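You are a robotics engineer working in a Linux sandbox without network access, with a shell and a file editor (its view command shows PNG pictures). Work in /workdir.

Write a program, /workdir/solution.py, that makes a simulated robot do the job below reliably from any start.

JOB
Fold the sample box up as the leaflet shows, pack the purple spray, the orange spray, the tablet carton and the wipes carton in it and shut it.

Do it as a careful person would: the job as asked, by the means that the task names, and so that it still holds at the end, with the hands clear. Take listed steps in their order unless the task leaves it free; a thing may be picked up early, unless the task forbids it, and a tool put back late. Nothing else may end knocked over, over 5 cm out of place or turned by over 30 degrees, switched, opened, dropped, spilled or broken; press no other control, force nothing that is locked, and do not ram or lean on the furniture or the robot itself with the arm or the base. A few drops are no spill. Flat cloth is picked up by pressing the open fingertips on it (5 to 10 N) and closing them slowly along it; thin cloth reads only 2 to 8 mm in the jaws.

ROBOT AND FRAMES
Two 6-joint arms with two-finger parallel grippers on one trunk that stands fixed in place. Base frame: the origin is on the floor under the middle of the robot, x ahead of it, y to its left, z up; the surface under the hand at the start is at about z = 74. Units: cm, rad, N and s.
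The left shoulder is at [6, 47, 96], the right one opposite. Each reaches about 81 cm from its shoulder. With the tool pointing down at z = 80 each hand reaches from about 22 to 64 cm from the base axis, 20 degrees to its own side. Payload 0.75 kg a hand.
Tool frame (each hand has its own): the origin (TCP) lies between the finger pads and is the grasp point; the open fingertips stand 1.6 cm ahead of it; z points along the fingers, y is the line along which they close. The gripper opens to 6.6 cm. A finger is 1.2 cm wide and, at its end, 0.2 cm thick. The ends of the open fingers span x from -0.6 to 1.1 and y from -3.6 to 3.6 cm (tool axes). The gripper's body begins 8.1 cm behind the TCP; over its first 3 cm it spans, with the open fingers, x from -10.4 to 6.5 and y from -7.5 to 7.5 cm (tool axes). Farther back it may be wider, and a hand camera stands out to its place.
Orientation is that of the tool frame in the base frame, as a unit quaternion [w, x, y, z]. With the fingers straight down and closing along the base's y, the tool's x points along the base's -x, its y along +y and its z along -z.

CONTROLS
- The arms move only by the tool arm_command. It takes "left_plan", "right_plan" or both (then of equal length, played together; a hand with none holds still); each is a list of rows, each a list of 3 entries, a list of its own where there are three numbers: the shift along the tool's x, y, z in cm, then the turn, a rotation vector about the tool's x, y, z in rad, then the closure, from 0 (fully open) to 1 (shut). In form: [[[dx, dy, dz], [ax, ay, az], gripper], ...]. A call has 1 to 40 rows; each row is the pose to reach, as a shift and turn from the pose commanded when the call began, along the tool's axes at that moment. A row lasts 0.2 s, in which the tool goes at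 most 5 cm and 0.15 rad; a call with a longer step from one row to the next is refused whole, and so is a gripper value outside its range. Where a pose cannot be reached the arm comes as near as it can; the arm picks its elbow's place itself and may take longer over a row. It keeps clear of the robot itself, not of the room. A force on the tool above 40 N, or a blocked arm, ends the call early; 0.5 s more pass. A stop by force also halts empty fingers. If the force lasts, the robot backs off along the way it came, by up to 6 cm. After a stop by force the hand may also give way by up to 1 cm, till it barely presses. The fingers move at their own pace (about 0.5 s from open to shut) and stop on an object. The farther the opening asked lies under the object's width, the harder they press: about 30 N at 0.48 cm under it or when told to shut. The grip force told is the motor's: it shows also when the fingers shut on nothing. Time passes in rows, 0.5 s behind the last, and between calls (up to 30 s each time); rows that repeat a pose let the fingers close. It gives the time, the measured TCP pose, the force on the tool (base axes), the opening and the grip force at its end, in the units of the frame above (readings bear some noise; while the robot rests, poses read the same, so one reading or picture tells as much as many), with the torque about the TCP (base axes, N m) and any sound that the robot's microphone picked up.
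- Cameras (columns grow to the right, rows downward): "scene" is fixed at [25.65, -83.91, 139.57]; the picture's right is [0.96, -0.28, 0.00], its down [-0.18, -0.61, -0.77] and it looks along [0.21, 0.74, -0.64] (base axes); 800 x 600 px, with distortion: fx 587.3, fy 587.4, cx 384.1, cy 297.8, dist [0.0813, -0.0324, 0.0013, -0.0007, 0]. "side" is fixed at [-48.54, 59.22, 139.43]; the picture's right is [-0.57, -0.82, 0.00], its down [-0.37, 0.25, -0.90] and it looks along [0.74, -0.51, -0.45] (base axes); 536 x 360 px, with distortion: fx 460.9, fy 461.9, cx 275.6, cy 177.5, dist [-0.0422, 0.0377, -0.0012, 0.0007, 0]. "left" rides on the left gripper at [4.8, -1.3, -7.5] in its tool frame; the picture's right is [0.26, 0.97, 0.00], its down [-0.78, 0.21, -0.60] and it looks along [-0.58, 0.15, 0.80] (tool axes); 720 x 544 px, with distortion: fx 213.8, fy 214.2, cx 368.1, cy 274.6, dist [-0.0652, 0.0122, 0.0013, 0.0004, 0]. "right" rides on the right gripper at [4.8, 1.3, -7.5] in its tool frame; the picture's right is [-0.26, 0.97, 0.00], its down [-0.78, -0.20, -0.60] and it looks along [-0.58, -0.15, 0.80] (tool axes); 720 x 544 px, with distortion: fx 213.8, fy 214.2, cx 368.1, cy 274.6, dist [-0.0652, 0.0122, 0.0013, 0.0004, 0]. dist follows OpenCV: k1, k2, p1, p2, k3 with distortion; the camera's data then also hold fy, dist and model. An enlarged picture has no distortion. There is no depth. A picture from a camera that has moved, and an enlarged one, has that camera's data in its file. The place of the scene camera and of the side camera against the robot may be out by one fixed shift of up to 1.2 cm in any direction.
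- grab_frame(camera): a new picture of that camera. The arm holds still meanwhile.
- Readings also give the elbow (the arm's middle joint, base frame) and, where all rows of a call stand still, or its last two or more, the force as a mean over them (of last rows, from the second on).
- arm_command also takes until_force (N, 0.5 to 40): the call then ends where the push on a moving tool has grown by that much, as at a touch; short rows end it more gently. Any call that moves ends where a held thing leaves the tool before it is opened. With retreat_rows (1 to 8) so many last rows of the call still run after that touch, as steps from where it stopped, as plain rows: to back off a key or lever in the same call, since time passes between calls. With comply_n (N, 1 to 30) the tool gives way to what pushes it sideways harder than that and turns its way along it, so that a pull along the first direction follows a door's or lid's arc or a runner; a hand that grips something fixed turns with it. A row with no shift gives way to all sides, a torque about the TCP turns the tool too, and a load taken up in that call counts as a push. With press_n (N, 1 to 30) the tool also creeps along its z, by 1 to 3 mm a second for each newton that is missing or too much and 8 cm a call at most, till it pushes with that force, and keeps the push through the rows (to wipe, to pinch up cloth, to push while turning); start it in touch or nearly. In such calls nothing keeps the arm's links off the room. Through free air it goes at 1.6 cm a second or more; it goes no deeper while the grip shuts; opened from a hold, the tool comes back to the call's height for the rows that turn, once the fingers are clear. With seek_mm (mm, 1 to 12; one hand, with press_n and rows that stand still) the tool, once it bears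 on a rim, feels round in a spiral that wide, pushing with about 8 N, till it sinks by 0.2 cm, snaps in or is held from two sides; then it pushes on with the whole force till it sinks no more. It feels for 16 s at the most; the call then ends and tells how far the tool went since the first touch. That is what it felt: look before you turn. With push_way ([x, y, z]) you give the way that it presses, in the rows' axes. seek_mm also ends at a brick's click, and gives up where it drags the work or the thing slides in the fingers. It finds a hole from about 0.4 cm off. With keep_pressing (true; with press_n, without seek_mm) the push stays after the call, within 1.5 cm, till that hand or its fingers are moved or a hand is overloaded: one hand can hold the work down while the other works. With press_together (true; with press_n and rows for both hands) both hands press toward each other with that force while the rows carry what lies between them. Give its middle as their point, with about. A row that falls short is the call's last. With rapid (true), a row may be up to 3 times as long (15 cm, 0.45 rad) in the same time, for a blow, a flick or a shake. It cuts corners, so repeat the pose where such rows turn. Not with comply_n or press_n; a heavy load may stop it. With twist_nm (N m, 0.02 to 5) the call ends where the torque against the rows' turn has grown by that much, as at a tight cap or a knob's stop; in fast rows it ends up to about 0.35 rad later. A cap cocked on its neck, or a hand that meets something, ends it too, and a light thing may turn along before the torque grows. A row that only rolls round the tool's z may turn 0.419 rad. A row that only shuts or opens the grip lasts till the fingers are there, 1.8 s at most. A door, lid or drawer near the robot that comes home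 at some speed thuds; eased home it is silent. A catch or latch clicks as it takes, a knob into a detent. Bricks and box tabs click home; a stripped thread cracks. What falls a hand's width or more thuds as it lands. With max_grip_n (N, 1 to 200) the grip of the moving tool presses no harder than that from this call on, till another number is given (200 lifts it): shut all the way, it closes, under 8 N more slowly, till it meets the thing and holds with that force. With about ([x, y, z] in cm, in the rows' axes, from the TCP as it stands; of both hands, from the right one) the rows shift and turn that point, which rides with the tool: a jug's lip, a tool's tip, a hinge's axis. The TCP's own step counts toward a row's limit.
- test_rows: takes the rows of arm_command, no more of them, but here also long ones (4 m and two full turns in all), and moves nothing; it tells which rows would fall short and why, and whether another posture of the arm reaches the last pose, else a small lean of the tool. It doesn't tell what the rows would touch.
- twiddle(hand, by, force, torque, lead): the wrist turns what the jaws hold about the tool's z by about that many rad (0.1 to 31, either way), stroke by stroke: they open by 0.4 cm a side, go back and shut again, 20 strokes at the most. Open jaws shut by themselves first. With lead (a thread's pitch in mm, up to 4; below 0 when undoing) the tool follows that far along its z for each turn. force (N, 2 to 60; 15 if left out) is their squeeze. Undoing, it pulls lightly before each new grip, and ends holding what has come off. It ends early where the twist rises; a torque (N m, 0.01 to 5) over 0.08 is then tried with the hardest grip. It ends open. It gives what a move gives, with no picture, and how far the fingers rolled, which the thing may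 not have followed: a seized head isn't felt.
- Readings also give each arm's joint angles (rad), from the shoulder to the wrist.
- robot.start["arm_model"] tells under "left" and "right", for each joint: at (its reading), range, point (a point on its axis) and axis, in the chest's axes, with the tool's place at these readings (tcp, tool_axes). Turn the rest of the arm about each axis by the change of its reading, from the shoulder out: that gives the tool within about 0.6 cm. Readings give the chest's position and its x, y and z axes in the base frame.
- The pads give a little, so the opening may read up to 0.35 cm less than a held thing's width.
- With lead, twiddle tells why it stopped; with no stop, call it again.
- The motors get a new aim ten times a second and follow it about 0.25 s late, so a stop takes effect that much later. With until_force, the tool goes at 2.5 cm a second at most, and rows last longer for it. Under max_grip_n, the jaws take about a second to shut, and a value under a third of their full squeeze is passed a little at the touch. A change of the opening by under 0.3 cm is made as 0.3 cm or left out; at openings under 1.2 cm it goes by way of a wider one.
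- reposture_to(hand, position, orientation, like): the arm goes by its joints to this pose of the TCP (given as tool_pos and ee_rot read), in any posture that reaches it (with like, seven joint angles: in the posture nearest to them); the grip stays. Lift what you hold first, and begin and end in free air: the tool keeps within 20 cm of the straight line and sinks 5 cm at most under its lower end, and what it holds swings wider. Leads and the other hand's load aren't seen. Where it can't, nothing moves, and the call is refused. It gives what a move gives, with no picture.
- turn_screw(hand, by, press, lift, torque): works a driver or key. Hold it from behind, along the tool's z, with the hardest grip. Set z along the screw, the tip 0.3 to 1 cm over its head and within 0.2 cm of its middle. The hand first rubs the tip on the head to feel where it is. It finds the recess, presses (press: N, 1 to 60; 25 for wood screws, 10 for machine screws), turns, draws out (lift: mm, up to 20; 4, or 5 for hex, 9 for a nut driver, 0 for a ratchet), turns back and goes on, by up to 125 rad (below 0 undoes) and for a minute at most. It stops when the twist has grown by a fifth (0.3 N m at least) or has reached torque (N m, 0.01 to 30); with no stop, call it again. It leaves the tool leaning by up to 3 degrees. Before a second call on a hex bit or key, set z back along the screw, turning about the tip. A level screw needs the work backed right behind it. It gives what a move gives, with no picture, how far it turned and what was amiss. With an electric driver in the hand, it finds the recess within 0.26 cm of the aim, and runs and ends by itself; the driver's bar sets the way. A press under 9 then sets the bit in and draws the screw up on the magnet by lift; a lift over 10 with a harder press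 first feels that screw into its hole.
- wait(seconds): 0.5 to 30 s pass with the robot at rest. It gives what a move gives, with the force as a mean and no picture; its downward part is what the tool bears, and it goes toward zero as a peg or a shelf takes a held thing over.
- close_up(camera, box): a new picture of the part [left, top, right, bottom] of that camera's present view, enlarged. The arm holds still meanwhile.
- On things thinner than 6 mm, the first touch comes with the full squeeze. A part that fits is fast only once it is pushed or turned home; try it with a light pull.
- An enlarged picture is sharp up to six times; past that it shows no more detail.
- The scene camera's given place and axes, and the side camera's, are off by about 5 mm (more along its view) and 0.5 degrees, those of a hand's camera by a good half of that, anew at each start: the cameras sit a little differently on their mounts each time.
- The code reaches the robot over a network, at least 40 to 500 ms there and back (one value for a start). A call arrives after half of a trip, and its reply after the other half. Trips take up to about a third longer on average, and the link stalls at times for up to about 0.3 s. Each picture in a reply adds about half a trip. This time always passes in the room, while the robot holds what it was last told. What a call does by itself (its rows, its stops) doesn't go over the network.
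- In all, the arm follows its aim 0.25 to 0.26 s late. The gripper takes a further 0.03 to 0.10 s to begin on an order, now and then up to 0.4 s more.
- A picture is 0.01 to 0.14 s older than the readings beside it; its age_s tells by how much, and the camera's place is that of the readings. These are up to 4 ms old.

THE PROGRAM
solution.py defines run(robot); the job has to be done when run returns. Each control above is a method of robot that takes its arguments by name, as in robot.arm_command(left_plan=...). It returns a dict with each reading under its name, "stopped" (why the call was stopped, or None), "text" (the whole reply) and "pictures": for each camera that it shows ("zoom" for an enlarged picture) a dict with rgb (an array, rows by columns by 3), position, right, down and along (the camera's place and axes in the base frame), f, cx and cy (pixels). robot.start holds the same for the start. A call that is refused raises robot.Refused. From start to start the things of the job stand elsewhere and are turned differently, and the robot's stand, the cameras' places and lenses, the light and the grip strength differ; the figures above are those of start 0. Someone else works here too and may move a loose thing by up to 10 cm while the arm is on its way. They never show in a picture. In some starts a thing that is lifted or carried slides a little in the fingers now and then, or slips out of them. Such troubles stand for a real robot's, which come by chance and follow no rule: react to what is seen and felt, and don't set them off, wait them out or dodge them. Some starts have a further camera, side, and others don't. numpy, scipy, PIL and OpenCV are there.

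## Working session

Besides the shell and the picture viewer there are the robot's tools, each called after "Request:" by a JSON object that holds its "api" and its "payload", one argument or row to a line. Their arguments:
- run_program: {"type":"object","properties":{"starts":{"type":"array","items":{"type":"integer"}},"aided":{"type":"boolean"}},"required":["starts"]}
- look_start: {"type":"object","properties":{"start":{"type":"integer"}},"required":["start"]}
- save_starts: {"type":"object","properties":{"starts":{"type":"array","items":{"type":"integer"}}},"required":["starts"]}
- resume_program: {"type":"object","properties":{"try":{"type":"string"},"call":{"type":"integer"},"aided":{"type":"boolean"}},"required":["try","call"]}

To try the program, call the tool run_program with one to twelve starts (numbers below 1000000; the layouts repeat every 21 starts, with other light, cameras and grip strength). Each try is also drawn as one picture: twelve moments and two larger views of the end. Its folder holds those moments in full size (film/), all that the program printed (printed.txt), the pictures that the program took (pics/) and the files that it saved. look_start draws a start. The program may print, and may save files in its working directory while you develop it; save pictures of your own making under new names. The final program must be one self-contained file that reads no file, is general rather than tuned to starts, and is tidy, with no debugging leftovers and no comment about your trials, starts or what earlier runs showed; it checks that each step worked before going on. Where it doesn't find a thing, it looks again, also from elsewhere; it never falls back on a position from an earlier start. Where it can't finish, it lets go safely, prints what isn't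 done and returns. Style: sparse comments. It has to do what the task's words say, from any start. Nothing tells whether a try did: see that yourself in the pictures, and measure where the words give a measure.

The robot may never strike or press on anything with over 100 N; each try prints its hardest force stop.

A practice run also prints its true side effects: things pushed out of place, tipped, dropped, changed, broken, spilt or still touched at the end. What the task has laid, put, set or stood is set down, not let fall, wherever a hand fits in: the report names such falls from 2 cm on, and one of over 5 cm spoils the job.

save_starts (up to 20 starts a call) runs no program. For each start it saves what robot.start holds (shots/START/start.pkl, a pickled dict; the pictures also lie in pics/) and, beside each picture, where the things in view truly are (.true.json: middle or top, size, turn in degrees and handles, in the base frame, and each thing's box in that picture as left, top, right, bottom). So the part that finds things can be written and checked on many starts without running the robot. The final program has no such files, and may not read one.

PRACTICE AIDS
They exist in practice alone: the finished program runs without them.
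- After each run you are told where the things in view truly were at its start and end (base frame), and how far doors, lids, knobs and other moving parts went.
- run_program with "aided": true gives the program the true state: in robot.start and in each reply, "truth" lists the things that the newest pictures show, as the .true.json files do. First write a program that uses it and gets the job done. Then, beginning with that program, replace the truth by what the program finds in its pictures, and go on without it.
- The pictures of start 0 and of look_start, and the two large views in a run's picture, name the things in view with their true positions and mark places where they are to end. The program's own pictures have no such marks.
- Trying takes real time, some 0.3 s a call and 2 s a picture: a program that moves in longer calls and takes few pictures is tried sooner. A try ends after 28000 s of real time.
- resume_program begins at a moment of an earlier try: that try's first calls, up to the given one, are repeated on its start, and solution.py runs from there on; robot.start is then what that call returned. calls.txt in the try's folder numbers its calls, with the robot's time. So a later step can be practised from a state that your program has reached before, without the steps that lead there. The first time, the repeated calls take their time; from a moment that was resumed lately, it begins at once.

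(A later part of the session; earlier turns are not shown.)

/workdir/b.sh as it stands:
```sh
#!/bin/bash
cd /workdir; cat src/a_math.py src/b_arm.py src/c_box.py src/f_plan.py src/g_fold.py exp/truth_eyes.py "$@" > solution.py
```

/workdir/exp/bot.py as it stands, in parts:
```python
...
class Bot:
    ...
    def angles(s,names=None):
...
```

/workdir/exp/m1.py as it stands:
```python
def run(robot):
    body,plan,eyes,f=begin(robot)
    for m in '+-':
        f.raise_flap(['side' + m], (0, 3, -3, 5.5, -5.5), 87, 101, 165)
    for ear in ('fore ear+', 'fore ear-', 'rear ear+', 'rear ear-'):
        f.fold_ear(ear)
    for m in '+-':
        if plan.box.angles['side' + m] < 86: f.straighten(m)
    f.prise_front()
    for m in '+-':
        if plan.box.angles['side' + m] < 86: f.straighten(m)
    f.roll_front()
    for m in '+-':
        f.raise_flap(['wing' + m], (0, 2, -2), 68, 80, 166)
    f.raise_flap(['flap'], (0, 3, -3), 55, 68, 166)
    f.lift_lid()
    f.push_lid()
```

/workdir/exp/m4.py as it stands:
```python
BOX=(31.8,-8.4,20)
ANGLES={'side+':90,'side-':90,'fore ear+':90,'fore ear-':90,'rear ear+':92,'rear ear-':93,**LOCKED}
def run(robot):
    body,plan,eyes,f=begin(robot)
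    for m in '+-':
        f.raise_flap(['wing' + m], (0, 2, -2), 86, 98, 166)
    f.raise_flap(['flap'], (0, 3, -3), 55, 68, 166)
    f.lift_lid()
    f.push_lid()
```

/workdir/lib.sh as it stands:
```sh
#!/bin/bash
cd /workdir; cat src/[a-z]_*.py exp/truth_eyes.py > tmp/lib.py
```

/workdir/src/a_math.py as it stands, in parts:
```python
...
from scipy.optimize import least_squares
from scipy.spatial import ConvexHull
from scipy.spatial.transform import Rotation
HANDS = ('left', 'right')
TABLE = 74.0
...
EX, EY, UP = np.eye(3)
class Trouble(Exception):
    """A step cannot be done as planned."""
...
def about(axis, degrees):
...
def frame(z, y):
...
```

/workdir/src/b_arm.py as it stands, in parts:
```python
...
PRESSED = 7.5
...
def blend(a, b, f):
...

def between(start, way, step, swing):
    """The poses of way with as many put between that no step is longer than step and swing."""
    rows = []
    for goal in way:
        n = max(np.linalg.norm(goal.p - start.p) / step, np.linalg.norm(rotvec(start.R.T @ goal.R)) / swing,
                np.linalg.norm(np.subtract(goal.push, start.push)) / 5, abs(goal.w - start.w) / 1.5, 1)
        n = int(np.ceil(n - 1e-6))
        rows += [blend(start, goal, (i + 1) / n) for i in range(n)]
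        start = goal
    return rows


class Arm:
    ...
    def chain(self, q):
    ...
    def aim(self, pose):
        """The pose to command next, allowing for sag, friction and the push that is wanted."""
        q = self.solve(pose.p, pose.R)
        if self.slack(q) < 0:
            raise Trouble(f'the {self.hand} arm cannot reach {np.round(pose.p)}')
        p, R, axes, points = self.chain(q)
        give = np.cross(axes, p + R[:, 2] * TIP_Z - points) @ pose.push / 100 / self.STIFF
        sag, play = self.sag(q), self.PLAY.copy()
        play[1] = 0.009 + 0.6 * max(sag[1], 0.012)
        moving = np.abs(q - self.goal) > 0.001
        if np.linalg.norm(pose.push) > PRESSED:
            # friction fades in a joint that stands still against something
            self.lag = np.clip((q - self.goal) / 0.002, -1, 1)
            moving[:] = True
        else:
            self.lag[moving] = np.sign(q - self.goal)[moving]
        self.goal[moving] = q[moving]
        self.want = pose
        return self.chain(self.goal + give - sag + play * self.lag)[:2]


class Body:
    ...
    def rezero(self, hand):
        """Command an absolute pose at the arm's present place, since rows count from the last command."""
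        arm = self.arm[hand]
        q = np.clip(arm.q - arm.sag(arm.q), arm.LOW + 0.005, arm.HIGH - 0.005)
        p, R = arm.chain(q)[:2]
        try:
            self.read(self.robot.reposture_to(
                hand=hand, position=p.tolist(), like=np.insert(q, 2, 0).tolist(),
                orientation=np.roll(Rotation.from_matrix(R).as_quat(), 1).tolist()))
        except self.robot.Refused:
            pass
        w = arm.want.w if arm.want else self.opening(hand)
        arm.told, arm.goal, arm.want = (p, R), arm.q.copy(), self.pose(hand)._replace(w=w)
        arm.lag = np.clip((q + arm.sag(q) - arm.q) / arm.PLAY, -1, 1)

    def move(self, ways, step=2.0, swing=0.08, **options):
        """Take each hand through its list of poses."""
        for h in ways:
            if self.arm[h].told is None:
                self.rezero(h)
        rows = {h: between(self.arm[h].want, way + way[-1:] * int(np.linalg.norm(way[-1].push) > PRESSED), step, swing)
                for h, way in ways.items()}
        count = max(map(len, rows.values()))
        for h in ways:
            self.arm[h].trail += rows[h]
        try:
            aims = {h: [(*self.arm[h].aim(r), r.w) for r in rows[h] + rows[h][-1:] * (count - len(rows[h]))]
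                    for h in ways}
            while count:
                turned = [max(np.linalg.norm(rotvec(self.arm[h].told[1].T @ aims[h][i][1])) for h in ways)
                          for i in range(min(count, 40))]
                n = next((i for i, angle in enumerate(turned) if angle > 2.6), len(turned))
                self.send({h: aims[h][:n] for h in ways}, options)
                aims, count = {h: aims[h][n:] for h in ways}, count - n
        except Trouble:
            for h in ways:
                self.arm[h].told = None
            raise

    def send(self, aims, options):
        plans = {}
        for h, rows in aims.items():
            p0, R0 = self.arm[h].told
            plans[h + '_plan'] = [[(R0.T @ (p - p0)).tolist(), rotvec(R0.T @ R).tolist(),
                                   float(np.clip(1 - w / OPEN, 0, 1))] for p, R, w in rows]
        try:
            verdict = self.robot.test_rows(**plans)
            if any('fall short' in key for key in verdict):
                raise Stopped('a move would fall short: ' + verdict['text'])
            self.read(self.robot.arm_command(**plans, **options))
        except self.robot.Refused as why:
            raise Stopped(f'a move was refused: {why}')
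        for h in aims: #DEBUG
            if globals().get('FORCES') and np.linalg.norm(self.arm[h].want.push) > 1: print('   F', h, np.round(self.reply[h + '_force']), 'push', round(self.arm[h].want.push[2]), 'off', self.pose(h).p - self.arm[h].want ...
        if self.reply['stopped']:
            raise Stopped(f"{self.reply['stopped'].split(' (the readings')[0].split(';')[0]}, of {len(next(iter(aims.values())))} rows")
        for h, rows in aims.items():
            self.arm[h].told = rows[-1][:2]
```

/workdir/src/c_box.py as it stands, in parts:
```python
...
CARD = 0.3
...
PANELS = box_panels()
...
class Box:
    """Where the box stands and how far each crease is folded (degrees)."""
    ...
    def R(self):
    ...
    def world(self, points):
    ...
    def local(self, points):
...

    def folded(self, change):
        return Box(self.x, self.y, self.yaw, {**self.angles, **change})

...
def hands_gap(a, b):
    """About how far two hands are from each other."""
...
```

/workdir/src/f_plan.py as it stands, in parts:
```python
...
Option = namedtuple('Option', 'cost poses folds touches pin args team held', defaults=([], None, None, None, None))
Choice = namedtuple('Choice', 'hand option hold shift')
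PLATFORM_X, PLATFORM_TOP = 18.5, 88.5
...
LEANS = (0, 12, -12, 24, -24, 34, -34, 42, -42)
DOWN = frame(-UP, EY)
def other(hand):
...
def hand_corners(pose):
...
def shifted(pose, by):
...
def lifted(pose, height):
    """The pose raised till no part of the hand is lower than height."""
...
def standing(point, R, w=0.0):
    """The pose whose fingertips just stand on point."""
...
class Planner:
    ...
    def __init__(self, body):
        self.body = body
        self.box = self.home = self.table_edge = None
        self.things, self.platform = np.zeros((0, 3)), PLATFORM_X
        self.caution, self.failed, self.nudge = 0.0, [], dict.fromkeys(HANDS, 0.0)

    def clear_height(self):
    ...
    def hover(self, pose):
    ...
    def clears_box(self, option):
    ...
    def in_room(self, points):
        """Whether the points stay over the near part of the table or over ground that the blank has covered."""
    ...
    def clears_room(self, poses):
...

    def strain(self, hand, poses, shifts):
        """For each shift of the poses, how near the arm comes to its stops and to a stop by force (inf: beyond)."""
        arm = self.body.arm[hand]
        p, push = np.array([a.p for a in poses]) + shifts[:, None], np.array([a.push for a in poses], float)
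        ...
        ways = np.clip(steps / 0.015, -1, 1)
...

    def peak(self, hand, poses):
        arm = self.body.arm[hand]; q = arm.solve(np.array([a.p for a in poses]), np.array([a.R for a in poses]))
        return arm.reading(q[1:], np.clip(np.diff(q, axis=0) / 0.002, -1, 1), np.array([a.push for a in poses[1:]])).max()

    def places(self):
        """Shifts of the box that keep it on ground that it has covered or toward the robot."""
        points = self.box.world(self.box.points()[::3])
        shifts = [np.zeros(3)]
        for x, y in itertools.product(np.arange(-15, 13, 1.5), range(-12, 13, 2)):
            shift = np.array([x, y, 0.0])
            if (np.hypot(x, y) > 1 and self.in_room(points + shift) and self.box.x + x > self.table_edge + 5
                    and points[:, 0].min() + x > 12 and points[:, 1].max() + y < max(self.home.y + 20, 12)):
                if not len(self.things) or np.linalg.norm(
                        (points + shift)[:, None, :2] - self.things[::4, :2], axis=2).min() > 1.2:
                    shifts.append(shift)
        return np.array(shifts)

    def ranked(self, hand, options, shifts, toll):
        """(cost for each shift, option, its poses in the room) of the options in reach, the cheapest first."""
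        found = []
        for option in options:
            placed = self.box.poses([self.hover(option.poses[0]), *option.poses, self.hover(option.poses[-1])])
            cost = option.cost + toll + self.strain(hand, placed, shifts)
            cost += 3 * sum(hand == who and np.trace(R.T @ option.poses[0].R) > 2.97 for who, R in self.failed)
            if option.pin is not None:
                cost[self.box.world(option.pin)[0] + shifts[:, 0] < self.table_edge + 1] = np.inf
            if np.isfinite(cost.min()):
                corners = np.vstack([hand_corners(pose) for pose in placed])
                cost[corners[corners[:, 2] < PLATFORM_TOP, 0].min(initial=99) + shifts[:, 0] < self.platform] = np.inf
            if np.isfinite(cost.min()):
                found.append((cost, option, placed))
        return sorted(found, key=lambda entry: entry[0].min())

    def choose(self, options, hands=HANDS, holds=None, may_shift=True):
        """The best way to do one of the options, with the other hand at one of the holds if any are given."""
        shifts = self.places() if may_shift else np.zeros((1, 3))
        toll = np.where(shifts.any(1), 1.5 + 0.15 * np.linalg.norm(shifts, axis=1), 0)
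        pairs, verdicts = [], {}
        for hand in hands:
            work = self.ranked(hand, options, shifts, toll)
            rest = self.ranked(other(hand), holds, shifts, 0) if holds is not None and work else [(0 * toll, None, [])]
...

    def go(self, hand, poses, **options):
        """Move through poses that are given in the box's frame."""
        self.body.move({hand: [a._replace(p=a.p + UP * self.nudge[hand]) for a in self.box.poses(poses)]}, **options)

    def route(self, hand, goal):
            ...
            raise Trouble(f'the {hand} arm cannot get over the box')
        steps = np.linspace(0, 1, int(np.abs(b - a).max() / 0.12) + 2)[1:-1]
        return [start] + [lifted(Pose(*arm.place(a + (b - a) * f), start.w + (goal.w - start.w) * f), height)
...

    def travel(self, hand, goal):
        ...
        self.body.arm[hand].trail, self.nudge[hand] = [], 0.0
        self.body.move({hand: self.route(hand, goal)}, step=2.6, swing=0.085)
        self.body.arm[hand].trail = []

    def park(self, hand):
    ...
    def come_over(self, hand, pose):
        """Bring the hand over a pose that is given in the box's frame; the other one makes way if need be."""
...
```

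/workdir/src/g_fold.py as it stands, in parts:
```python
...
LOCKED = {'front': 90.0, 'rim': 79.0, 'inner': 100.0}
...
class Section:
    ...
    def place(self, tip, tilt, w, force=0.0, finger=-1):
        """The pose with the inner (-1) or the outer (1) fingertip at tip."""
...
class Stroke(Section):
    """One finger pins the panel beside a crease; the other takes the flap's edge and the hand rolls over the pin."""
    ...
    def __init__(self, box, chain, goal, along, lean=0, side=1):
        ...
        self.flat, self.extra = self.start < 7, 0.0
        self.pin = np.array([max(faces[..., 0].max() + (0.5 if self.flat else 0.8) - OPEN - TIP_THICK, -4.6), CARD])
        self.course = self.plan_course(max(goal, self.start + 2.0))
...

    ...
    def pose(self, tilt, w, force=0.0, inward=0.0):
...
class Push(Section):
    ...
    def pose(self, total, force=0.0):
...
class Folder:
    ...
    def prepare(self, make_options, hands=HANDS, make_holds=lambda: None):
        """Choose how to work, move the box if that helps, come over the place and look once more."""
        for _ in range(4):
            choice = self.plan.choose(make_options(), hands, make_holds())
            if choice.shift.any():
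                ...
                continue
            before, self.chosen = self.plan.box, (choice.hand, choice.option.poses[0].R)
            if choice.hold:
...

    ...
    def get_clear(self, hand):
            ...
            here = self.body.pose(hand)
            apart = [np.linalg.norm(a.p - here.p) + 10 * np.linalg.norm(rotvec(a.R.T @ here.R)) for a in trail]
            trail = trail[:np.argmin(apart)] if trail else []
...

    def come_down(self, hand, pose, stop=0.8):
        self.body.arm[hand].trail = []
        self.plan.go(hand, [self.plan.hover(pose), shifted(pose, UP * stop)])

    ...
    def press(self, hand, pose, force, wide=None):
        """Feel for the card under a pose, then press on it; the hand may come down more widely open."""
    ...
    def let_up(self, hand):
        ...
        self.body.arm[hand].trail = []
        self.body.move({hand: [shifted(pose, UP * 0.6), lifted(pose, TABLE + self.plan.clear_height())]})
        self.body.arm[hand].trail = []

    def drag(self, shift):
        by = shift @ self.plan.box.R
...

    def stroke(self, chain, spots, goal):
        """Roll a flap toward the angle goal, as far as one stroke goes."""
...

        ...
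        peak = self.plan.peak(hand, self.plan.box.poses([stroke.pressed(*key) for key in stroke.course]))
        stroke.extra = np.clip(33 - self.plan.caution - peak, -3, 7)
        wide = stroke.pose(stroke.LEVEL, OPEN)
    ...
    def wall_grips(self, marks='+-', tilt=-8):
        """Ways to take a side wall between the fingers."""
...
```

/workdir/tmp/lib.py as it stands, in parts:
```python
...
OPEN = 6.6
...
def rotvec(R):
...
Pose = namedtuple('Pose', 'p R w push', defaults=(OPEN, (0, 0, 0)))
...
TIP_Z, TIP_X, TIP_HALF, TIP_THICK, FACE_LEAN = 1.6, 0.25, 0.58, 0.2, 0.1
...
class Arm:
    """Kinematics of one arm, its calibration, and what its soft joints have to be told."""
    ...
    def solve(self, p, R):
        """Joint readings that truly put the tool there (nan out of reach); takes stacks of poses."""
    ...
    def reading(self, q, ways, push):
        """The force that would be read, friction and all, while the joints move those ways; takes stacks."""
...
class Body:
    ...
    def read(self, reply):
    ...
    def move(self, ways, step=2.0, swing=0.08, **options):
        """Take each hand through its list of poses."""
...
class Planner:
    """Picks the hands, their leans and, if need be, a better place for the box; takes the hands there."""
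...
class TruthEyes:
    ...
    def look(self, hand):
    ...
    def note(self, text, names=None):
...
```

```bash
cd /workdir; cut -c1-150 runs/080_start9/printed.txt | head -16
```

```text
right lean -12 plan 52 peak 27 P 26 41/4.77(5.47)/6N slid -0.4 | (31.0,-8.7,20) wing+=17
right lean -24 plan 80 peak 27 P 25 71/4.07 71/4.07(4.34)/6N slid -0.4 | (30.4,-9.0,19) wing+=34
right lean -12 plan 152 peak 26 P 26 109/2.52 145/1.15 145/1.15(1.14)/0N slid -0.2 | (30.1,-9.1,19) wing+=82
right lean -12 plan 163 peak 27 P 27 170/0.78 170/0.78(1.29)/0N slid 0.1 | (30.3,-9.2,19) wing+=92
right lean 0 plan 52 peak 34 P 24 42/4.77(5.47)/5N slid -0.1 | (36.3,-2.9,17) wing-=16
right lean 0 plan 80 peak 34 P 17 76/4.22 76/4.22(4.36)/4N slid 0.0 | (36.5,-2.8,17) wing-=36
right lean -12 plan 155 peak 34 P 23 104/2.77 156/0.78 156/0.78(1.04)/8N slid 0.0 | (33.6,-5.4,20) wing-=84
Traceback (most recent call last):
  File "solution.py", line 1270, in run
    f.raise_flap(['wing' + m], (0, 2, -2), 86, 98, 166)
    ~~~~~~~~~~~~^^^^^^^^^^^^^^^^^^^^^^^^^^^^^^^^^^^^^^^
  File "solution.py", line 1031, in raise_flap
```

```bash
cd /workdir; python3 - <<'E'
s=open('/workdir/src/f_plan.py').read()
s=s.replace("Choice = namedtuple('Choice', 'hand option hold shift')","Choice = namedtuple('Choice', 'hand option hold place')")
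old=s[s.index("    def strain(self"):s.index("    def go(self")]
new='''    def peak(self, hand, poses):
        """The greatest force that will be read on the way through the poses."""
        arm = self.body.arm[hand]
        q = arm.solve(np.array([a.p for a in poses]), np.array([a.R for a in poses]))
        return arm.reading(q[1:], np.clip(np.diff(q, axis=0) / 0.002, -1, 1), np.array([a.push for a in poses[1:]])).max()

    def strain(self, hand, poses, origins, turns):
        """For each place of the box, how near the arm comes to its stops and to a stop by force (inf: beyond)."""
        arm = self.body.arm[hand]
        p, push = [np.array([getattr(a, part) for a in poses], float) @ turns.transpose(0, 2, 1) for part in ('p', 'push')]
        q = arm.solve(p + origins[:, None], turns[:, None] @ np.array([a.R for a in poses]))
        slack, steps = arm.slack(q).min(1), np.diff(q, axis=1)
        cost, fit = np.full(len(q), np.inf), (slack > 0.06) & (np.abs(steps) < 2.0).all((1, 2))
        if fit.any():
            q, push, ways = q[fit], push[fit], np.clip(steps[fit] / 0.015, -1, 1)
            lesser = np.minimum(np.abs(push[:, :-1]), np.abs(push[:, 1:])) * np.sign(push[:, 1:])
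            peak = np.hstack([arm.reading(q[:, :-1], ways, lesser), arm.reading(q[:, 1:], ways, push[:, 1:]),
                              arm.reading(q[:, [0, -1]], np.array([0, 1, -1, 0, 0.5, 0]), 0)]).max(1)
            cost[fit] = ((np.maximum(0.25 - slack[fit], 0) * 6) ** 2 + (np.maximum(peak + self.caution - 28, 0) / 4) ** 3
                         + np.where(peak < 40, 0, np.inf))
        return cost

    def places(self):
        """Places for the box on ground that it has covered or toward the robot; it can be turned by a raised wall."""
        box, found = self.box, []
        outline = box.points()
        outline = np.vstack([outline[ConvexHull(outline[:, :2]).vertices], outline[::12]])
        yaws = [yaw for yaw in range(-36, 37, 12) if self.raised_walls() and 5 < abs(yaw - box.yaw) < 42]
        for x, y, yaw in itertools.product(np.arange(-14, 13, 2), np.arange(-12, 13, 3), [box.yaw] + yaws):
            there = Box(box.x + x, box.y + y, yaw, box.angles)
            points = there.world(outline)
            if ((x or y or yaw != box.yaw) and there.x > self.table_edge + 5 and points[:, 0].min() > 12
                    and points[:, 1].max() < max(self.home.y + 20, 12) and self.in_room(points)
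                    and (not len(self.things) or cKDTree(self.things[:, :2]).query(points[:, :2])[0].min() > 1.5)):
                found.append(there)
        return found

    def raised_walls(self):
        return [mark for mark in '+-' if self.box.angles['side' + mark] > 66]

    def ranked(self, hand, options, places, toll):
        """(cost for each place of the box, option, its poses from hover to hover) of those in reach, the cheapest first."""
        origins, turns = np.array([box.origin for box in places]), np.array([box.R for box in places])
        found = []
        for option in options:
            poses = [self.hover(option.poses[0]), *option.poses, self.hover(option.poses[-1])]
            cost = option.cost + toll + self.strain(hand, poses, origins, turns)
            cost += 3 * sum(hand == who and np.trace(R.T @ poses[0].R) > 2.97 for who, R in self.failed)
            if option.pin is not None:
                cost[turns[:, 0] @ option.pin + origins[:, 0] < self.table_edge + 1] = np.inf
            if np.isfinite(cost.min()):
                corners = np.vstack([hand_corners(pose) for pose in poses])
                low = corners[corners[:, 2] < PLATFORM_TOP - TABLE]
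                cost[(low @ turns[:, 0].T).min(0, initial=99) + origins[:, 0] < self.platform] = np.inf
            if np.isfinite(cost.min()):
                found.append((cost, option, poses))
        return sorted(found, key=lambda entry: entry[0].min())

    def choose(self, options, hands=HANDS, holds=None, may_shift=True):
        """The best way to do one of the options, with the other hand at one of the holds if any are given."""
        verdicts = {}
        cost, choice = self.search(options, hands, holds, [self.box], verdicts)
        if cost > 2.5 and may_shift:
            choice = self.search(options, hands, holds, self.places(), verdicts, cost)[1] or choice
        if not choice:
            raise Trouble('no hand can get there')
        return choice

    def search(self, options, hands, holds, places, verdicts, best=np.inf):
        toll = np.array([0 if box is self.box else 2 + 0.1 * np.linalg.norm(box.origin - self.box.origin)
                         + 0.02 * abs(box.yaw - self.box.yaw) for box in places])
        pairs = []
        for hand in hands if places else ():
            work = self.ranked(hand, options, places, toll)
            rest = self.ranked(other(hand), holds, places, 0) if holds is not None and work else [(0 * toll, None, [])]
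            costs = np.array([b[0] for b in rest]).reshape(-1, len(places))
            pairs += [(least, hand, a, b) for a in work for b, least in zip(rest, (a[0] + costs).min(1)) if least < best]

        def usable(option):
            if id(option) not in verdicts:
                verdicts[id(option)] = option is None or self.clears_box(option)
            return verdicts[id(option)]

        choice, patience = None, 4000
        for least, hand, (cost, option, poses), (more, hold, held) in sorted(pairs, key=lambda pair: pair[0]):
            if least >= best or not patience:
                break
            if hold and hold.team != option.team or not (usable(option) and usable(hold)):
                continue
            patience -= 1
            if hold and any(hands_gap(a, b) < 2.0 for b in held[:2] for a in poses[:option.held][::-1]):
                continue
            cost = cost + more
            for k in np.argsort(cost)[:30]:
                if cost[k] < best and self.clears_room(places[k].poses(poses + held)):
                    best, choice = cost[k], Choice(hand, option, hold, places[k])
        return best, choice

'''
s=s.replace(old,new)
open('/workdir/src/f_plan.py','w').write(s)
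s=open('/workdir/src/a_math.py').read().replace("import ConvexHull","import ConvexHull, cKDTree")
open('/workdir/src/a_math.py','w').write(s)
s=open('/workdir/src/g_fold.py').read()
old=s[s.index("        for _ in range(4):\n            choice = self.plan.choose"):s.index("            before, self.chosen")]
new='''        for drags_left in (2, 1, 0, 0, 0):
            choice = self.plan.choose(make_options(), hands, make_holds(), drags_left > 0)
            if choice.place is not self.plan.box:
                self.drag(choice.place)
                continue
'''
s=s.replace(old,new)
old=s[s.index("    def drag(self, shift):"):s.index("    def stroke(self")]
new='''    def drag(self, place):
        """Move the box by a raised wall or, as long as there is none, by pressing on its floor."""
        box, walls = self.plan.box, self.plan.raised_walls()
        grips = self.wall_grips(walls, 0) if walls else [
            Option((lean / 30) ** 2, [standing(UP * CARD, about(UP, spin) @ about(EY, lean) @ DOWN, 5.0)._replace(push=-UP * 9)], [{}])
            for spin, lean in itertools.product(range(0, 360, 45), LEANS)]
        options = [grip._replace(poses=[grip.poses[0], box.local_pose(place.poses(grip.poses)[0])]) for grip in grips]
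        hand, option, *_ = self.plan.choose([a._replace(touches=PANELS, pin=None) for a, grip in zip(options, grips)
                                             if self.plan.clears_box(grip)], may_shift=False)
        self.chosen = (hand, option.poses[0].R)
        self.plan.park(other(hand))
        self.plan.come_over(hand, option.poses[0])
        self.eyes.look(hand)
        start = option.poses[0]
        end = self.plan.box.local_pose(place.poses([start])[0])
        if walls:
            self.come_down(hand, start)
            self.plan.go(hand, [start] + [start._replace(w=0.0)] * 2 + [end._replace(w=0.0)] * 2 + [end] * 2, 1.5, max_grip_n=200)
        else:
            self.press(hand, start, 9)
            self.plan.go(hand, [end], step=1.0)
        self.let_up(hand)
        self.plan.box = Box(place.x, place.y, place.yaw, self.plan.box.angles)
        self.eyes.look(hand)
        self.eyes.note(f'  drag {hand} to ({place.x:.1f},{place.y:.1f},{place.yaw:.0f})', ['side+', 'side-']) #DEBUG

'''
s=s.replace(old,new)
s=s.replace("np.clip(33 - self.plan.caution - peak, -3, 7)","np.clip(33 - self.plan.caution - peak, -5, 6)")
open('/workdir/src/g_fold.py','w').write(s)
s=open('/workdir/src/f_plan.py').read()
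s=s.replace('''    def go(self, hand, poses, **options):
        """Move through poses that are given in the box's frame."""
        self.body.move({hand: [a._replace(p=a.p + UP * self.nudge[hand]) for a in self.box.poses(poses)]}, **options)''','''    def go(self, hand, poses, step=2.0, **options):
        """Move through poses that are given in the box's frame."""
        self.body.move({hand: [a._replace(p=a.p + UP * self.nudge[hand]) for a in self.box.poses(poses)]}, step, **options)''')
open('/workdir/src/f_plan.py','w').write(s)
s=open('/workdir/src/c_box.py').read()
s=s.replace('''    def folded(self, change):''','''    def local_pose(self, pose):
        return Pose(self.local(pose.p), self.R.T @ pose.R, pose.w, np.dot(pose.push, self.R))

    def folded(self, change):''')
open('/workdir/src/c_box.py','w').write(s)
E
./b.sh exp/m4.py; time python3 mock.py 9 | cut -c1-130 | grep -v later;  ./b.sh exp/m1.py; time python3 mock.py 9 | cut -c1-130 | grep -E "drag|mock"
```

```text
right lean -12 plan 52 peak 27 P 0 0/4.6(5.47)/0N slid 0.0 | (31.8,-8.4,20) wing+=23
right lean -24 plan 89 peak 27 P 0 23/3.393387441316531 23/3.393387441316531(3.99)/0N slid 0.0 | (31.8,-8.4,20) wing+=46
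right lean -12 plan 159 peak 26 P 0 46/3.4818381691163696 46/0.8227297213786695 46/0.8227297213786695(1.02)/0N slid 0.0 | (31.8,-8Traceback (most recent call last):
  File "/workdir/mock.py", line 36, in <module>
    runpy.run_path('/workdir/solution.py')['run'](m); print('mock ok',m.t,m.calls)
    ~~~~~~~~~~~~~~~~~~~~~~~~~~~~~~~~~~~~~~~~~~~~~^^^
  File "/workdir/solution.py", line 1299, in run
    f.raise_flap(['wing' + m], (0, 2, -2), 86, 98, 166)
    ~~~~~~~~~~~~^^^^^^^^^^^^^^^^^^^^^^^^^^^^^^^^^^^^^^^
  File "/workdir/solution.py", line 1060, in raise_flap
    self.crease(chain, low, high, lambda goal: self.stroke(chain, spots, goal), most)
    ~~~~~~~~~~~^^^^^^^^^^^^^^^^^^^^^^^^^^^^^^^^^^^^^^^^^^^^^^^^^^^^^^^^^^^^^^^^^^^^^^
  File "/workdir/solution.py", line 1054, in crease
    if (self.attempt(bend, min(goal, most)) or 0) > min(goal, most) - 3:
        ~~~~~~~~~~~~^^^^^^^^^^^^^^^^^^^^^^^
  File "/workdir/solution.py", line 924, in attempt
    return action(*args)
  File "/workdir/solution.py", line 1060, in <lambda>
    self.crease(chain, low, high, lambda goal: self.stroke(chain, spots, goal), most)
                                               ~~~~~~~~~~~^^^^^^^^^^^^^^^^^^^^
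  File "/workdir/solution.py", line 1012, in stroke
    hand, option, *_ = self.prepare(options)
                       ~~~~~~~~~~~~^^^^^^^^^
  File "/workdir/solution.py", line 906, in prepare
    self.drag(choice.place)
    ~~~~~~~~~^^^^^^^^^^^^^^
  File "/workdir/solution.py", line 986, in drag
    hand, option, *_ = self.plan.choose([a._replace(touches=PANELS, pin=None) for a, grip in zip(options, grips)
                       ~~~~~~~~~~~~~~~~^^^^^^^^^^^^^^^^^^^^^^^^^^^^^^^^^^^^^^^^^^^^^^^^^^^^^^^^^^^^^^^^^^^^^^^^^
                                         if self.plan.clears_box(grip)], may_shift=False)
                                         ^^^^^^^^^^^^^^^^^^^^^^^^^^^^^^^^^^^^^^^^^^^^^^^^
  File "/workdir/solution.py", line 572, in choose
    cost, choice = self.search(options, hands, holds, [self.box], verdicts)
                   ~~~~~~~~~~~^^^^^^^^^^^^^^^^^^^^^^^^^^^^^^^^^^^^^^^^^^^^^
  File "/workdir/solution.py", line 598, in search
    if hold and hold.team != option.team or not (usable(option) and usable(hold)):
                                                 ~~~~~~^^^^^^^^
  File "/workdir/solution.py", line 591, in usable
    verdicts[id(option)] = option is None or self.clears_box(option)
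                                             ~~~~~~~~~~~~~~~^^^^^^^^
  File "/workdir/solution.py", line 490, in clears_box
    raised = box.points(others)
  File "/workdir/solution.py", line 378, in points
    return np.vstack([self.at(name, PANEL_POINTS[name]) for name in names])
           ~~~~~~~~~^^^^^^^^^^^^^^^^^^^^^^^^^^^^^^^^^^^^^^^^^^^^^^^^^^^^^^^
    return _nx.concatenate(arrs, 0, dtype=dtype, casting=casting)
           ~~~~~~~~~~~~~~~^^^^^^^^^^^^^^^^^^^^^^^^^^^^^^^^^^^^^^^
ValueError: need at least one array to concatenate

real	0m1.705s
user	0m1.521s
sys	0m0.161s
Traceback (most recent call last):
  File "/workdir/mock.py", line 36, in <module>
    runpy.run_path('/workdir/solution.py')['run'](m); print('mock ok',m.t,m.calls)
    ~~~~~~~~~~~~~~~~~~~~~~~~~~~~~~~~~~~~~~~~~~~~~^^^
  File "/workdir/solution.py", line 1297, in run
    f.raise_flap(['side' + m], (0, 3, -3, 5.5, -5.5), 87, 101, 165)
    ~~~~~~~~~~~~^^^^^^^^^^^^^^^^^^^^^^^^^^^^^^^^^^^^^^^^^^^^^^^^^^^
  File "/workdir/solution.py", line 1060, in raise_flap
    self.crease(chain, low, high, lambda goal: self.stroke(chain, spots, goal), most)
    ~~~~~~~~~~~^^^^^^^^^^^^^^^^^^^^^^^^^^^^^^^^^^^^^^^^^^^^^^^^^^^^^^^^^^^^^^^^^^^^^^
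  File "/workdir/solution.py", line 1054, in crease
    if (self.attempt(bend, min(goal, most)) or 0) > min(goal, most) - 3:
        ~~~~~~~~~~~~^^^^^^^^^^^^^^^^^^^^^^^
  File "/workdir/solution.py", line 924, in attempt
    return action(*args)
  File "/workdir/solution.py", line 1060, in <lambda>
    self.crease(chain, low, high, lambda goal: self.stroke(chain, spots, goal), most)
                                               ~~~~~~~~~~~^^^^^^^^^^^^^^^^^^^^
  File "/workdir/solution.py", line 1012, in stroke
    hand, option, *_ = self.prepare(options)
                       ~~~~~~~~~~~~^^^^^^^^^
  File "/workdir/solution.py", line 906, in prepare
    self.drag(choice.place)
    ~~~~~~~~~^^^^^^^^^^^^^^
  File "/workdir/solution.py", line 986, in drag
    hand, option, *_ = self.plan.choose([a._replace(touches=PANELS, pin=None) for a, grip in zip(options, grips)
                       ~~~~~~~~~~~~~~~~^^^^^^^^^^^^^^^^^^^^^^^^^^^^^^^^^^^^^^^^^^^^^^^^^^^^^^^^^^^^^^^^^^^^^^^^^
  File "/workdir/solution.py", line 572, in choose
    cost, choice = self.search(options, hands, holds, [self.box], verdicts)
                   ~~~~~~~~~~~^^^^^^^^^^^^^^^^^^^^^^^^^^^^^^^^^^^^^^^^^^^^^
  File "/workdir/solution.py", line 598, in search
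    if hold and hold.team != option.team or not (usable(option) and usable(hold)):
                                                 ~~~~~~^^^^^^^^
  File "/workdir/solution.py", line 591, in usable
    verdicts[id(option)] = option is None or self.clears_box(option)
                                             ~~~~~~~~~~~~~~~^^^^^^^^
  File "/workdir/solution.py", line 490, in clears_box
    raised = box.points(others)
  File "/workdir/solution.py", line 378, in points
    return np.vstack([self.at(name, PANEL_POINTS[name]) for name in names])
           ~~~~~~~~~^^^^^^^^^^^^^^^^^^^^^^^^^^^^^^^^^^^^^^^^^^^^^^^^^^^^^^^
ValueError: need at least one array to concatenate

real	0m0.851s
user	0m0.944s
sys	0m0.074s
```

```bash
cd /workdir; python3 - <<'E'
s=open('/workdir/src/g_fold.py').read()
old=s[s.index("        hand, option, *_ = self.plan.choose([a._replace(touches=PANELS"):s.index("        self.chosen = (hand, option.poses[0].R)")]
new='''        choice = self.plan.search(options, HANDS, None, [box], {})[1]
        if not choice:
            return self.plan.barred.append(place)
        hand, option, *_ = choice
'''
s=s.replace(old,new)
s=s.replace("for drags_left in (2, 1, 0, 0, 0):","for drags_left in (3, 2, 1, 0, 0, 0):")
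open('/workdir/src/g_fold.py','w').write(s)
s=open('/workdir/src/f_plan.py').read()
s=s.replace("self.caution, self.failed, self.nudge = 0.0, [], dict.fromkeys(HANDS, 0.0)","self.caution, self.failed, self.barred, self.nudge = 0.0, [], [], dict.fromkeys(HANDS, 0.0)")
s=s.replace("""            if ((x or y or yaw != box.yaw) and there.x""","""            if any(np.linalg.norm(there.origin - a.origin) + abs(yaw - a.yaw) / 4 < 3.5 for a in self.barred):
                continue
            if ((x or y or yaw != box.yaw) and there.x""")
open('/workdir/src/f_plan.py','w').write(s)
E
./b.sh exp/m4.py; time python3 mock.py 9 2>&1| cut -c1-30,95-180 | grep -v later | tail -32;  ./b.sh exp/m1.py; time python3 mock.py 9 2>&1 | cut -c1-130 | grep -E "drag|mock|Trouble"
```

```text
  File "/workdir/solution.py",
    self.read(self.robot.arm_c
              ~~~~~~~~~~~~~~~~
  File "/workdir/mock.py", lin
    if np.linalg.norm(p-pp)>5 linalg.norm(p-pp)} {np.linalg.norm(logR(RR.T@R))}')
                              ^^^^^^^^^^^^^^^^^^^^^^^^^^^^^^^^^^^^^^^^^^^^^^^^^^^
Mock.Refused: step 5.091356424

During handling of the above e

Traceback (most recent call la
  File "/workdir/mock.py", lin
    runpy.run_path('/workdir/s
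    ~~~~~~~~~~~~~~~~~~~~~~~~~~
  File "/workdir/solution.py",
    f.push_lid()
    ~~~~~~~~~~^^
  File "/workdir/solution.py",
    self.come_down('left', gri
    ~~~~~~~~~~~~~~^^^^^^^^^^^^
  File "/workdir/solution.py",
    self.plan.go(hand, [self.p
    ~~~~~~~~~~~~^^^^^^^^^^^^^^
  File "/workdir/solution.py",
    self.body.move({hand: [a._oses)]}, step, **options)
    ~~~~~~~~~~~~~~^^^^^^^^^^^^^^^^^^^^^^^^^^^^^^^^^^^^^
  File "/workdir/solution.py",
    self.send({h: aims[h][:n] 
    ~~~~~~~~~^^^^^^^^^^^^^^^^^
  File "/workdir/solution.py",
    raise Stopped(f'a move was
<run_path>.Stopped: a move was
  drag right to (34.3,-8.9,-4) | (34.3,-8.9,-4) side+=0 side-=0
  drag right to (38.3,-8.9,-36) | (38.3,-8.9,-36) side+=93 side-=0
  drag right to (34.3,-8.9,0) | (34.3,-8.9,0) side+=93 side-=93
  drag right to (34.3,-5.9,0) | (34.3,-5.9,0) side+=93 side-=93
  drag right to (38.3,0.1,0) | (38.3,0.1,0) side+=93 side-=93
mock ok 1049.3999999999996 353
real	0m6.950s
user	0m6.978s
sys	0m0.108s

real	0m16.376s
user	0m16.396s
sys	0m0.067s
```

```bash
cd /workdir; python3 - <<'E'
s=open('/workdir/src/b_arm.py').read()
old=s[s.index("    def move(self, ways"):s.index("        try:\n            verdict")]
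new='''    def move(self, ways, step=2.0, swing=0.08, **options):
        """Take each hand through its list of poses."""
        for h in ways:
            if self.arm[h].told is None:
                self.rezero(h)
        rows = {h: between(self.arm[h].want, way + way[-1:] * int(np.linalg.norm(way[-1].push) > PRESSED), step, swing)
                for h, way in ways.items()}
        count = max(map(len, rows.values()))
        try:
            aims = [{h: self.arm[h].told for h in ways}]
            for i in range(count):
                last, aim = aims[-1], {h: self.arm[h].aim(rows[h][min(i, len(rows[h]) - 1)]) for h in ways}
                n = max(int(max(np.linalg.norm(aim[h].p - last[h].p) / 4.9, angle_between(aim[h], last[h]) / 0.147))
                        for h in ways) + 1
                aims += [{h: blend(last[h], aim[h], (k + 1) / n) for h in ways} for k in range(n)]
            for h in ways:
                self.arm[h].trail += rows[h]
            while len(aims) > 1:
                n = next((i for i, aim in enumerate(aims[1:41]) if max(angle_between(aim[h], aims[0][h]) for h in ways) > 2.6), 40)
                self.send({h: [aim[h] for aim in aims[1:n + 1]] for h in ways}, options)
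                aims = aims[n:]
        except Trouble:
            for h in ways:
                self.arm[h].told = None
            raise

    def send(self, aims, options):
        plans = {}
        for h, rows in aims.items():
            told = self.arm[h].told
            plans[h + '_plan'] = [[((a.p - told.p) @ told.R).tolist(), rotvec(told.R.T @ a.R).tolist(),
                                   float(np.clip(1 - a.w / OPEN, 0, 1))] for a in rows]
'''
s=s.replace(old,new)
s=s.replace("self.arm[h].told = rows[-1][:2]","self.arm[h].told = rows[-1]")
s=s.replace("arm.told, arm.goal, arm.want = (p, R), arm.q.copy()","arm.told, arm.goal, arm.want = Pose(p, R, w), arm.q.copy()")
s=s.replace("        return self.chain(self.goal + give - sag + play * self.lag)[:2]","        return Pose(*self.chain(self.goal + give - sag + play * self.lag)[:2], pose.w)")
s=s.replace('''def between(start''','''def angle_between(a, b):
    return np.arccos(np.clip((np.vdot(a.R, b.R) - 1) / 2, -1, 1))


def between(start''')
s=s.replace("np.linalg.norm(rotvec(start.R.T @ goal.R)) / swing","angle_between(start, goal) / swing")
s=s.replace("""        for h in aims: #DEBUG
            if globals().get('FORCES') and np.linalg.norm(self.arm[h].want.push) > 1: print('   F', h, np.round(self.reply[h + '_force']), 'push', round(self.arm[h].want.push[2]), 'off', self.pose(h).p - self.arm[h].want.p, len(aims[h])) #DEBUG
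""","")
open('/workdir/src/b_arm.py','w').write(s)
s=open('/workdir/src/f_plan.py').read()
s=s.replace("step=2.6, swing=0.085)","step=3.8, swing=0.125)")
s=s.replace("np.abs(b - a).max() / 0.12)","np.abs(b - a).max() / 0.24)")
open('/workdir/src/f_plan.py','w').write(s)
s=open('/workdir/src/g_fold.py').read()
s=s.replace("10 * np.linalg.norm(rotvec(a.R.T @ here.R))","10 * angle_between(a, here)")
s=s.replace("self.plan.go(hand, [self.plan.hover(pose), shifted(pose, UP * stop)])","self.plan.go(hand, [self.plan.hover(pose), shifted(pose, UP * (stop + 1.5)), shifted(pose, UP * stop)], 3.0)")
s=s.replace("lifted(pose, TABLE + self.plan.clear_height())]})\n        self.body.arm[hand].trail = []","lifted(pose, TABLE + self.plan.clear_height())]}, 3.0)\n        self.body.arm[hand].trail = []")
open('/workdir/src/g_fold.py','w').write(s)
E
./b.sh exp/m1.py; python3 mock.py 9 2>&1 | cut -c1-130 | grep -E "drag|mock|Trouble"; ./b.sh exp/m4.py; python3 mock.py 9 2>&1| cut -c1-130 | grep -E "drag|mock|Trouble"
```

```text
  drag right to (34.3,-8.9,-4) | (34.3,-8.9,-4) side+=0 side-=0
  drag right to (38.3,-8.9,-36) | (38.3,-8.9,-36) side+=93 side-=0
  drag right to (34.3,-8.9,0) | (34.3,-8.9,0) side+=93 side-=93
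  drag right to (34.3,-5.9,0) | (34.3,-5.9,0) side+=93 side-=93
  drag right to (38.3,0.1,0) | (38.3,0.1,0) side+=93 side-=93
mock ok 928.5999999999996 343
  drag right to (31.8,-8.4,36) | (31.8,-8.4,36) side+=90 side-=90
  drag right to (33.8,-8.4,12) | (33.8,-8.4,12) side+=90 side-=90
mock ok 382.00000000000006 129
```

Request:
{"api": "resume_program", "payload": {
  "try": "077_start9",
  "call": 689,
  "aided": true
}}

```text
start 9: the program crashed; ended at 1056 s after 175 calls; force stops 0; side effects: none; picture: runs/081_start9/film.png
truly, at the start (base frame, cm): sample box middle [38.3, -8.9, 74.1], turned 176.0 degrees; purple spray middle [27.6, 26.2, 76.1], turned -92.0 degrees; sample box inside top [38.3, -9.1, 74.3], turned 176.0 degrees; orange spray middle [27.4, 19.8, 76.1], turned -92.0 degrees; tablet carton middle [50.3, 14.1, 75.1], turned 4.0 degrees; wipes carton middle [51.7, 25.2, 75.0], turned 37.0 degrees; bottle rest middle [27.4, 23.0, 74.6], turned -92.0 degrees; sample box right side middle [26.3, -8.1, 74.1], turned to 0.0 degrees (shut 90.0, open 0.0); sample box right front ear middle [27.0, 2.6, 74.1], turned to -0.0 degrees (shut 90.0, open 0.0); sample box inner wall middle [39.4, 7.0, 74.1], turned to 0.0 degrees (shut 90.0, open 0.0); sample box right back ear middle [25.6, -18.6, 74.1], turned to 0.0 degrees (shut 90.0, open 0.0); sample box front wall middle [39.0, 1.6, 74.1], turned to -0.0 degrees (shut 90.0, open 0.0); sample box wall top middle [39.2, 4.4, 74.1], turned to -0.0 degrees (shut 90.0, open 0.0); sample box back wall middle [37.6, -19.5, 74.1], turned to -0.0 degrees (shut 90.0, open 0.0); sample box left side middle [50.3, -9.7, 74.1], turned to 0.0 degrees (shut 90.0, open 0.0); sample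 box right lid wing middle [25.9, -29.1, 74.1], turned to 0.0 degrees (shut 90.0, open 0.0)
truly, at the end (base frame, cm): sample box middle [31.2, -8.0, 74.2], turned -156.0 degrees; purple spray middle [27.6, 26.2, 76.1], turned -92.0 degrees; sample box inside top [31.3, -8.2, 74.3], turned -156.0 degrees; orange spray middle [27.4, 19.8, 76.1], turned -92.0 degrees; tablet carton middle [50.3, 14.1, 75.1], turned 4.0 degrees; wipes carton middle [51.7, 25.2, 75.0], turned 37.0 degrees; sample box right lid wing middle [31.2, -31.0, 76.0], turned to 83.5 degrees (shut 90.0, open 0.0); sample box lid middle [39.7, -26.9, 74.1], turned to 0.0 degrees (shut 90.0, open 0.0); sample box lid flap middle [43.6, -35.6, 74.2], turned to 0.3 degrees (shut 90.0, open 0.0); sample box right back ear middle [28.0, -17.9, 76.5], turned to 92.6 degrees (shut 90.0, open 0.0); sample box back wall middle [35.6, -17.7, 74.2], turned to -0.0 degrees (shut 90.0, open 0.0); sample box left lid wing middle [48.0, -23.5, 76.0], turned to 94.7 degrees (shut 90.0, open 0.0); sample box left back ear middle [40.7, -12.3, 76.5], turned to 92.0 degrees (shut 90.0, open 0.0); sample box right side middle [22.4, -12.0, 76.6], turned to 90.1 degrees (shut 90.0, open 0.0); bottle rest middle [27.4, 23.0, 74.6], turned -92.0 degrees; sample box left side middle [40.0, -4.1, 76.6], turned to 90.5 degrees (shut 90.0, open 0.0)
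truly, parts that move: sample box right side turns from 90 (shut) to 0 (open) degrees: 0 at the start, 0 to 90.1 on the way, 90.1 at the end; sample box right front ear turns from 90 (shut) to 0 (open) degrees: -0 at the start, -0 to 89.6 on the way, 89.6 at the end; sample box inner wall turns from 90 (shut) to 0 (open) degrees: 0 at the start, 0 to 99 on the way, 99 at the end; sample box right back ear turns from 90 (shut) to 0 (open) degrees: 0 at the start, 0 to 92.7 on the way, 92.6 at the end; sample box front wall turns from 90 (shut) to 0 (open) degrees: -0 at the start, -0 to 89.5 on the way, 89.5 at the end; sample box wall top turns from 90 (shut) to 0 (open) degrees: -0 at the start, -0 to 80 on the way, 80 at the end; sample box back wall turns from 90 (shut) to 0 (open) degrees: -0 at the start, -0.3 to -0 on the way, -0 at the end; sample box left side turns from 90 (shut) to 0 (open) degrees: 0 at the start, 0 to 90.6 on the way, 90.5 at the end
right lean -12 plan 52 peak 27 P 26 41/4.77(5.47)/6N slid -0.5 | (31.0,-8.7,19) wing+=16
right lean -24 plan 80 peak 28 P 25 70/4.07 70/4.07(4.36)/7N slid -0.6 | (30.2,-8.9,18) wing+=34
right lean -12 plan 152 peak 26 P 28 110/2.52 147/1.07 147/1.07(1.14)/0N slid -0.3 | (29.9,-9.0,18) wing+=84
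right lean -12 plan 163 peak 27 P 26 88/0.81 88/0.81(1.29)/0N slid 0.1 | (30.1,-9.1,18) wing+=68
right lean -12 plan 170 peak 27 P 26 172/0.59 172/0.59(0.73)/5N slid -0.1 | (30.0,-9.2,18) wing+=95
  drag right to (32.0,-9.2,36) | (31.8,-9.2,36) side+=90 side-=90
right lean 0 plan 52 peak 34 P 22 17/4.51(5.47)/0N slid -0.3 | (32.2,-8.7,37) wing-=17
right lean 12 plan 80 peak 34 P 23 80/4.07 80/4.07(4.34)/7N slid 0.0 | (32.6,-8.1,39) wing-=39
  drag left to (30.6,-8.1,24) | (30.8,-8.2,25) side+=90 side-=90
right lean 12 plan 156 peak 34 P 24 102/2.92 158/0.78 158/0.78(1.07)/7N slid -0.1 | (31.2,-8.0,24) wing-=84
Traceback (most recent call last):
  File "solution.py", line 1307, in run
    f.raise_flap(['wing' + m], (0, 2, -2), 86, 98, 166)
    ~~~~~~~~~~~~^^^^^^^^^^^^^^^^^^^^^^^^^^^^^^^^^^^^^^^
  File "solution.py", line 1068, in raise_flap
    self.crease(chain, low, high, lambda goal: self.stroke(chain, spots, goal), most)
    ~~~~~~~~~~~^^^^^^^^^^^^^^^^^^^^^^^^^^^^^^^^^^^^^^^^^^^^^^^^^^^^^^^^^^^^^^^^^^^^^^
  File "solution.py", line 1062, in crease
    if (self.attempt(bend, min(goal, most)) or 0) > min(goal, most) - 3:
        ~~~~~~~~~~~~^^^^^^^^^^^^^^^^^^^^^^^
  File "solution.py", line 930, in attempt
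    return action(*args)
  File "solution.py", line 1068, in <lambda>
    self.crease(chain, low, high, lambda goal: self.stroke(chain, spots, goal), most)
                                               ~~~~~~~~~~~^^^^^^^^^^^^^^^^^^^^
  File "solution.py", line 1020, in stroke
    hand, option, *_ = self.prepare(options)
                       ~~~~~~~~~~~~^^^^^^^^^
  File "solution.py", line 910, in prepare
    choice = self.plan.choose(make_options(), hands, make_holds(), drags_left > 0)
  File "solution.py", line 582, in choose
    raise Trouble('no hand can get there')
<run_path>.Trouble: no hand can get there
```

```bash
cd /workdir; cut -c1-150 runs/081_start9/printed.txt | head -16
```

```text
right lean -12 plan 52 peak 27 P 26 41/4.77(5.47)/6N slid -0.5 | (31.0,-8.7,19) wing+=16
right lean -24 plan 80 peak 28 P 25 70/4.07 70/4.07(4.36)/7N slid -0.6 | (30.2,-8.9,18) wing+=34
right lean -12 plan 152 peak 26 P 28 110/2.52 147/1.07 147/1.07(1.14)/0N slid -0.3 | (29.9,-9.0,18) wing+=84
right lean -12 plan 163 peak 27 P 26 88/0.81 88/0.81(1.29)/0N slid 0.1 | (30.1,-9.1,18) wing+=68
right lean -12 plan 170 peak 27 P 26 172/0.59 172/0.59(0.73)/5N slid -0.1 | (30.0,-9.2,18) wing+=95
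  drag right to (32.0,-9.2,36) | (31.8,-9.2,36) side+=90 side-=90
right lean 0 plan 52 peak 34 P 22 17/4.51(5.47)/0N slid -0.3 | (32.2,-8.7,37) wing-=17
right lean 12 plan 80 peak 34 P 23 80/4.07 80/4.07(4.34)/7N slid 0.0 | (32.6,-8.1,39) wing-=39
  drag left to (30.6,-8.1,24) | (30.8,-8.2,25) side+=90 side-=90
right lean 12 plan 156 peak 34 P 24 102/2.92 158/0.78 158/0.78(1.07)/7N slid -0.1 | (31.2,-8.0,24) wing-=84
Traceback (most recent call last):
  File "solution.py", line 1307, in run
```

```bash
cd /workdir; python3 - <<'E'
s=open('/workdir/src/g_fold.py').read()
s=s.replace("- OPEN - TIP_THICK, -4.6), CARD])","- OPEN - TIP_THICK, 0.45 - self.lengths[0]), CARD])")
open('/workdir/src/g_fold.py','w').write(s)
E
./lib.sh; cat > tmp/t5.py <<'E'
import sys; sys.path.insert(0,'/workdir/tmp')
from lib import *
class B: arm={h:Arm(h) for h in HANDS}
plan=Planner(B); plan.home=Box(38.3,-8.9,-4); plan.table_edge=22
A={'side+':90,'side-':90,'fore ear+':90,'fore ear-':90,'rear ear+':92,'rear ear-':93,**LOCKED,'wing+':95}
for name,a0,B0 in (('wing-',84,A),('wing-',68,A),('side-',82,{'side+':92})):
  plan.box=Box(31.2,-8,24).folded({**B0,name:a0})
  s=Stroke(plan.box,[name],166,0); print(name,s.pin,np.array(s.course[::4]+s.course[-1:]).round(1).tolist(),[plan.clears_box(s.option(0,l,1)) for l in LEANS])
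E
python3 tmp/t5.py; ./b.sh exp/m4.py; python3 mock.py 9 2>&1| cut -c1-130 | grep -E "drag|mock|Trouble"
```

```text
wing- [-3.47  0.3 ] [[84.0, -1.0, 3.4], [99.6, 14.6, 3.4], [115.2, 30.2, 3.0], [130.9, 45.9, 2.5], [146.5, 46.0, 1.8], [162.1, 46.0, 1.0], [162.1, 46.0, 1.0]] [True, False, False, False, False, False, False, False, False]
wing- [-3.47  0.3 ] [[68.0, -3.6, 4.3], [83.7, 2.3, 3.6], [99.4, 14.4, 3.4], [115.0, 30.0, 3.0], [130.7, 45.7, 2.5], [146.4, 46.0, 1.8], [162.1, 46.0, 1.0], [162.1, 46.0, 1.0]] [True, False, False, False, False, False, False, False, False]
side- [-4.32  0.3 ] [[82.0, -3.0, 4.3], [97.3, 12.3, 4.2], [112.5, 27.5, 3.9], [127.8, 42.8, 3.3], [143.1, 46.0, 2.4], [158.4, 46.0, 1.5], [162.2, 46.0, 1.3]] [True, True, True, False, False, False, False, False, False]
  drag right to (31.8,-8.4,36) | (31.8,-8.4,36) side+=90 side-=90
  drag right to (33.8,-8.4,12) | (33.8,-8.4,12) side+=90 side-=90
mock ok 382.00000000000006 129
```

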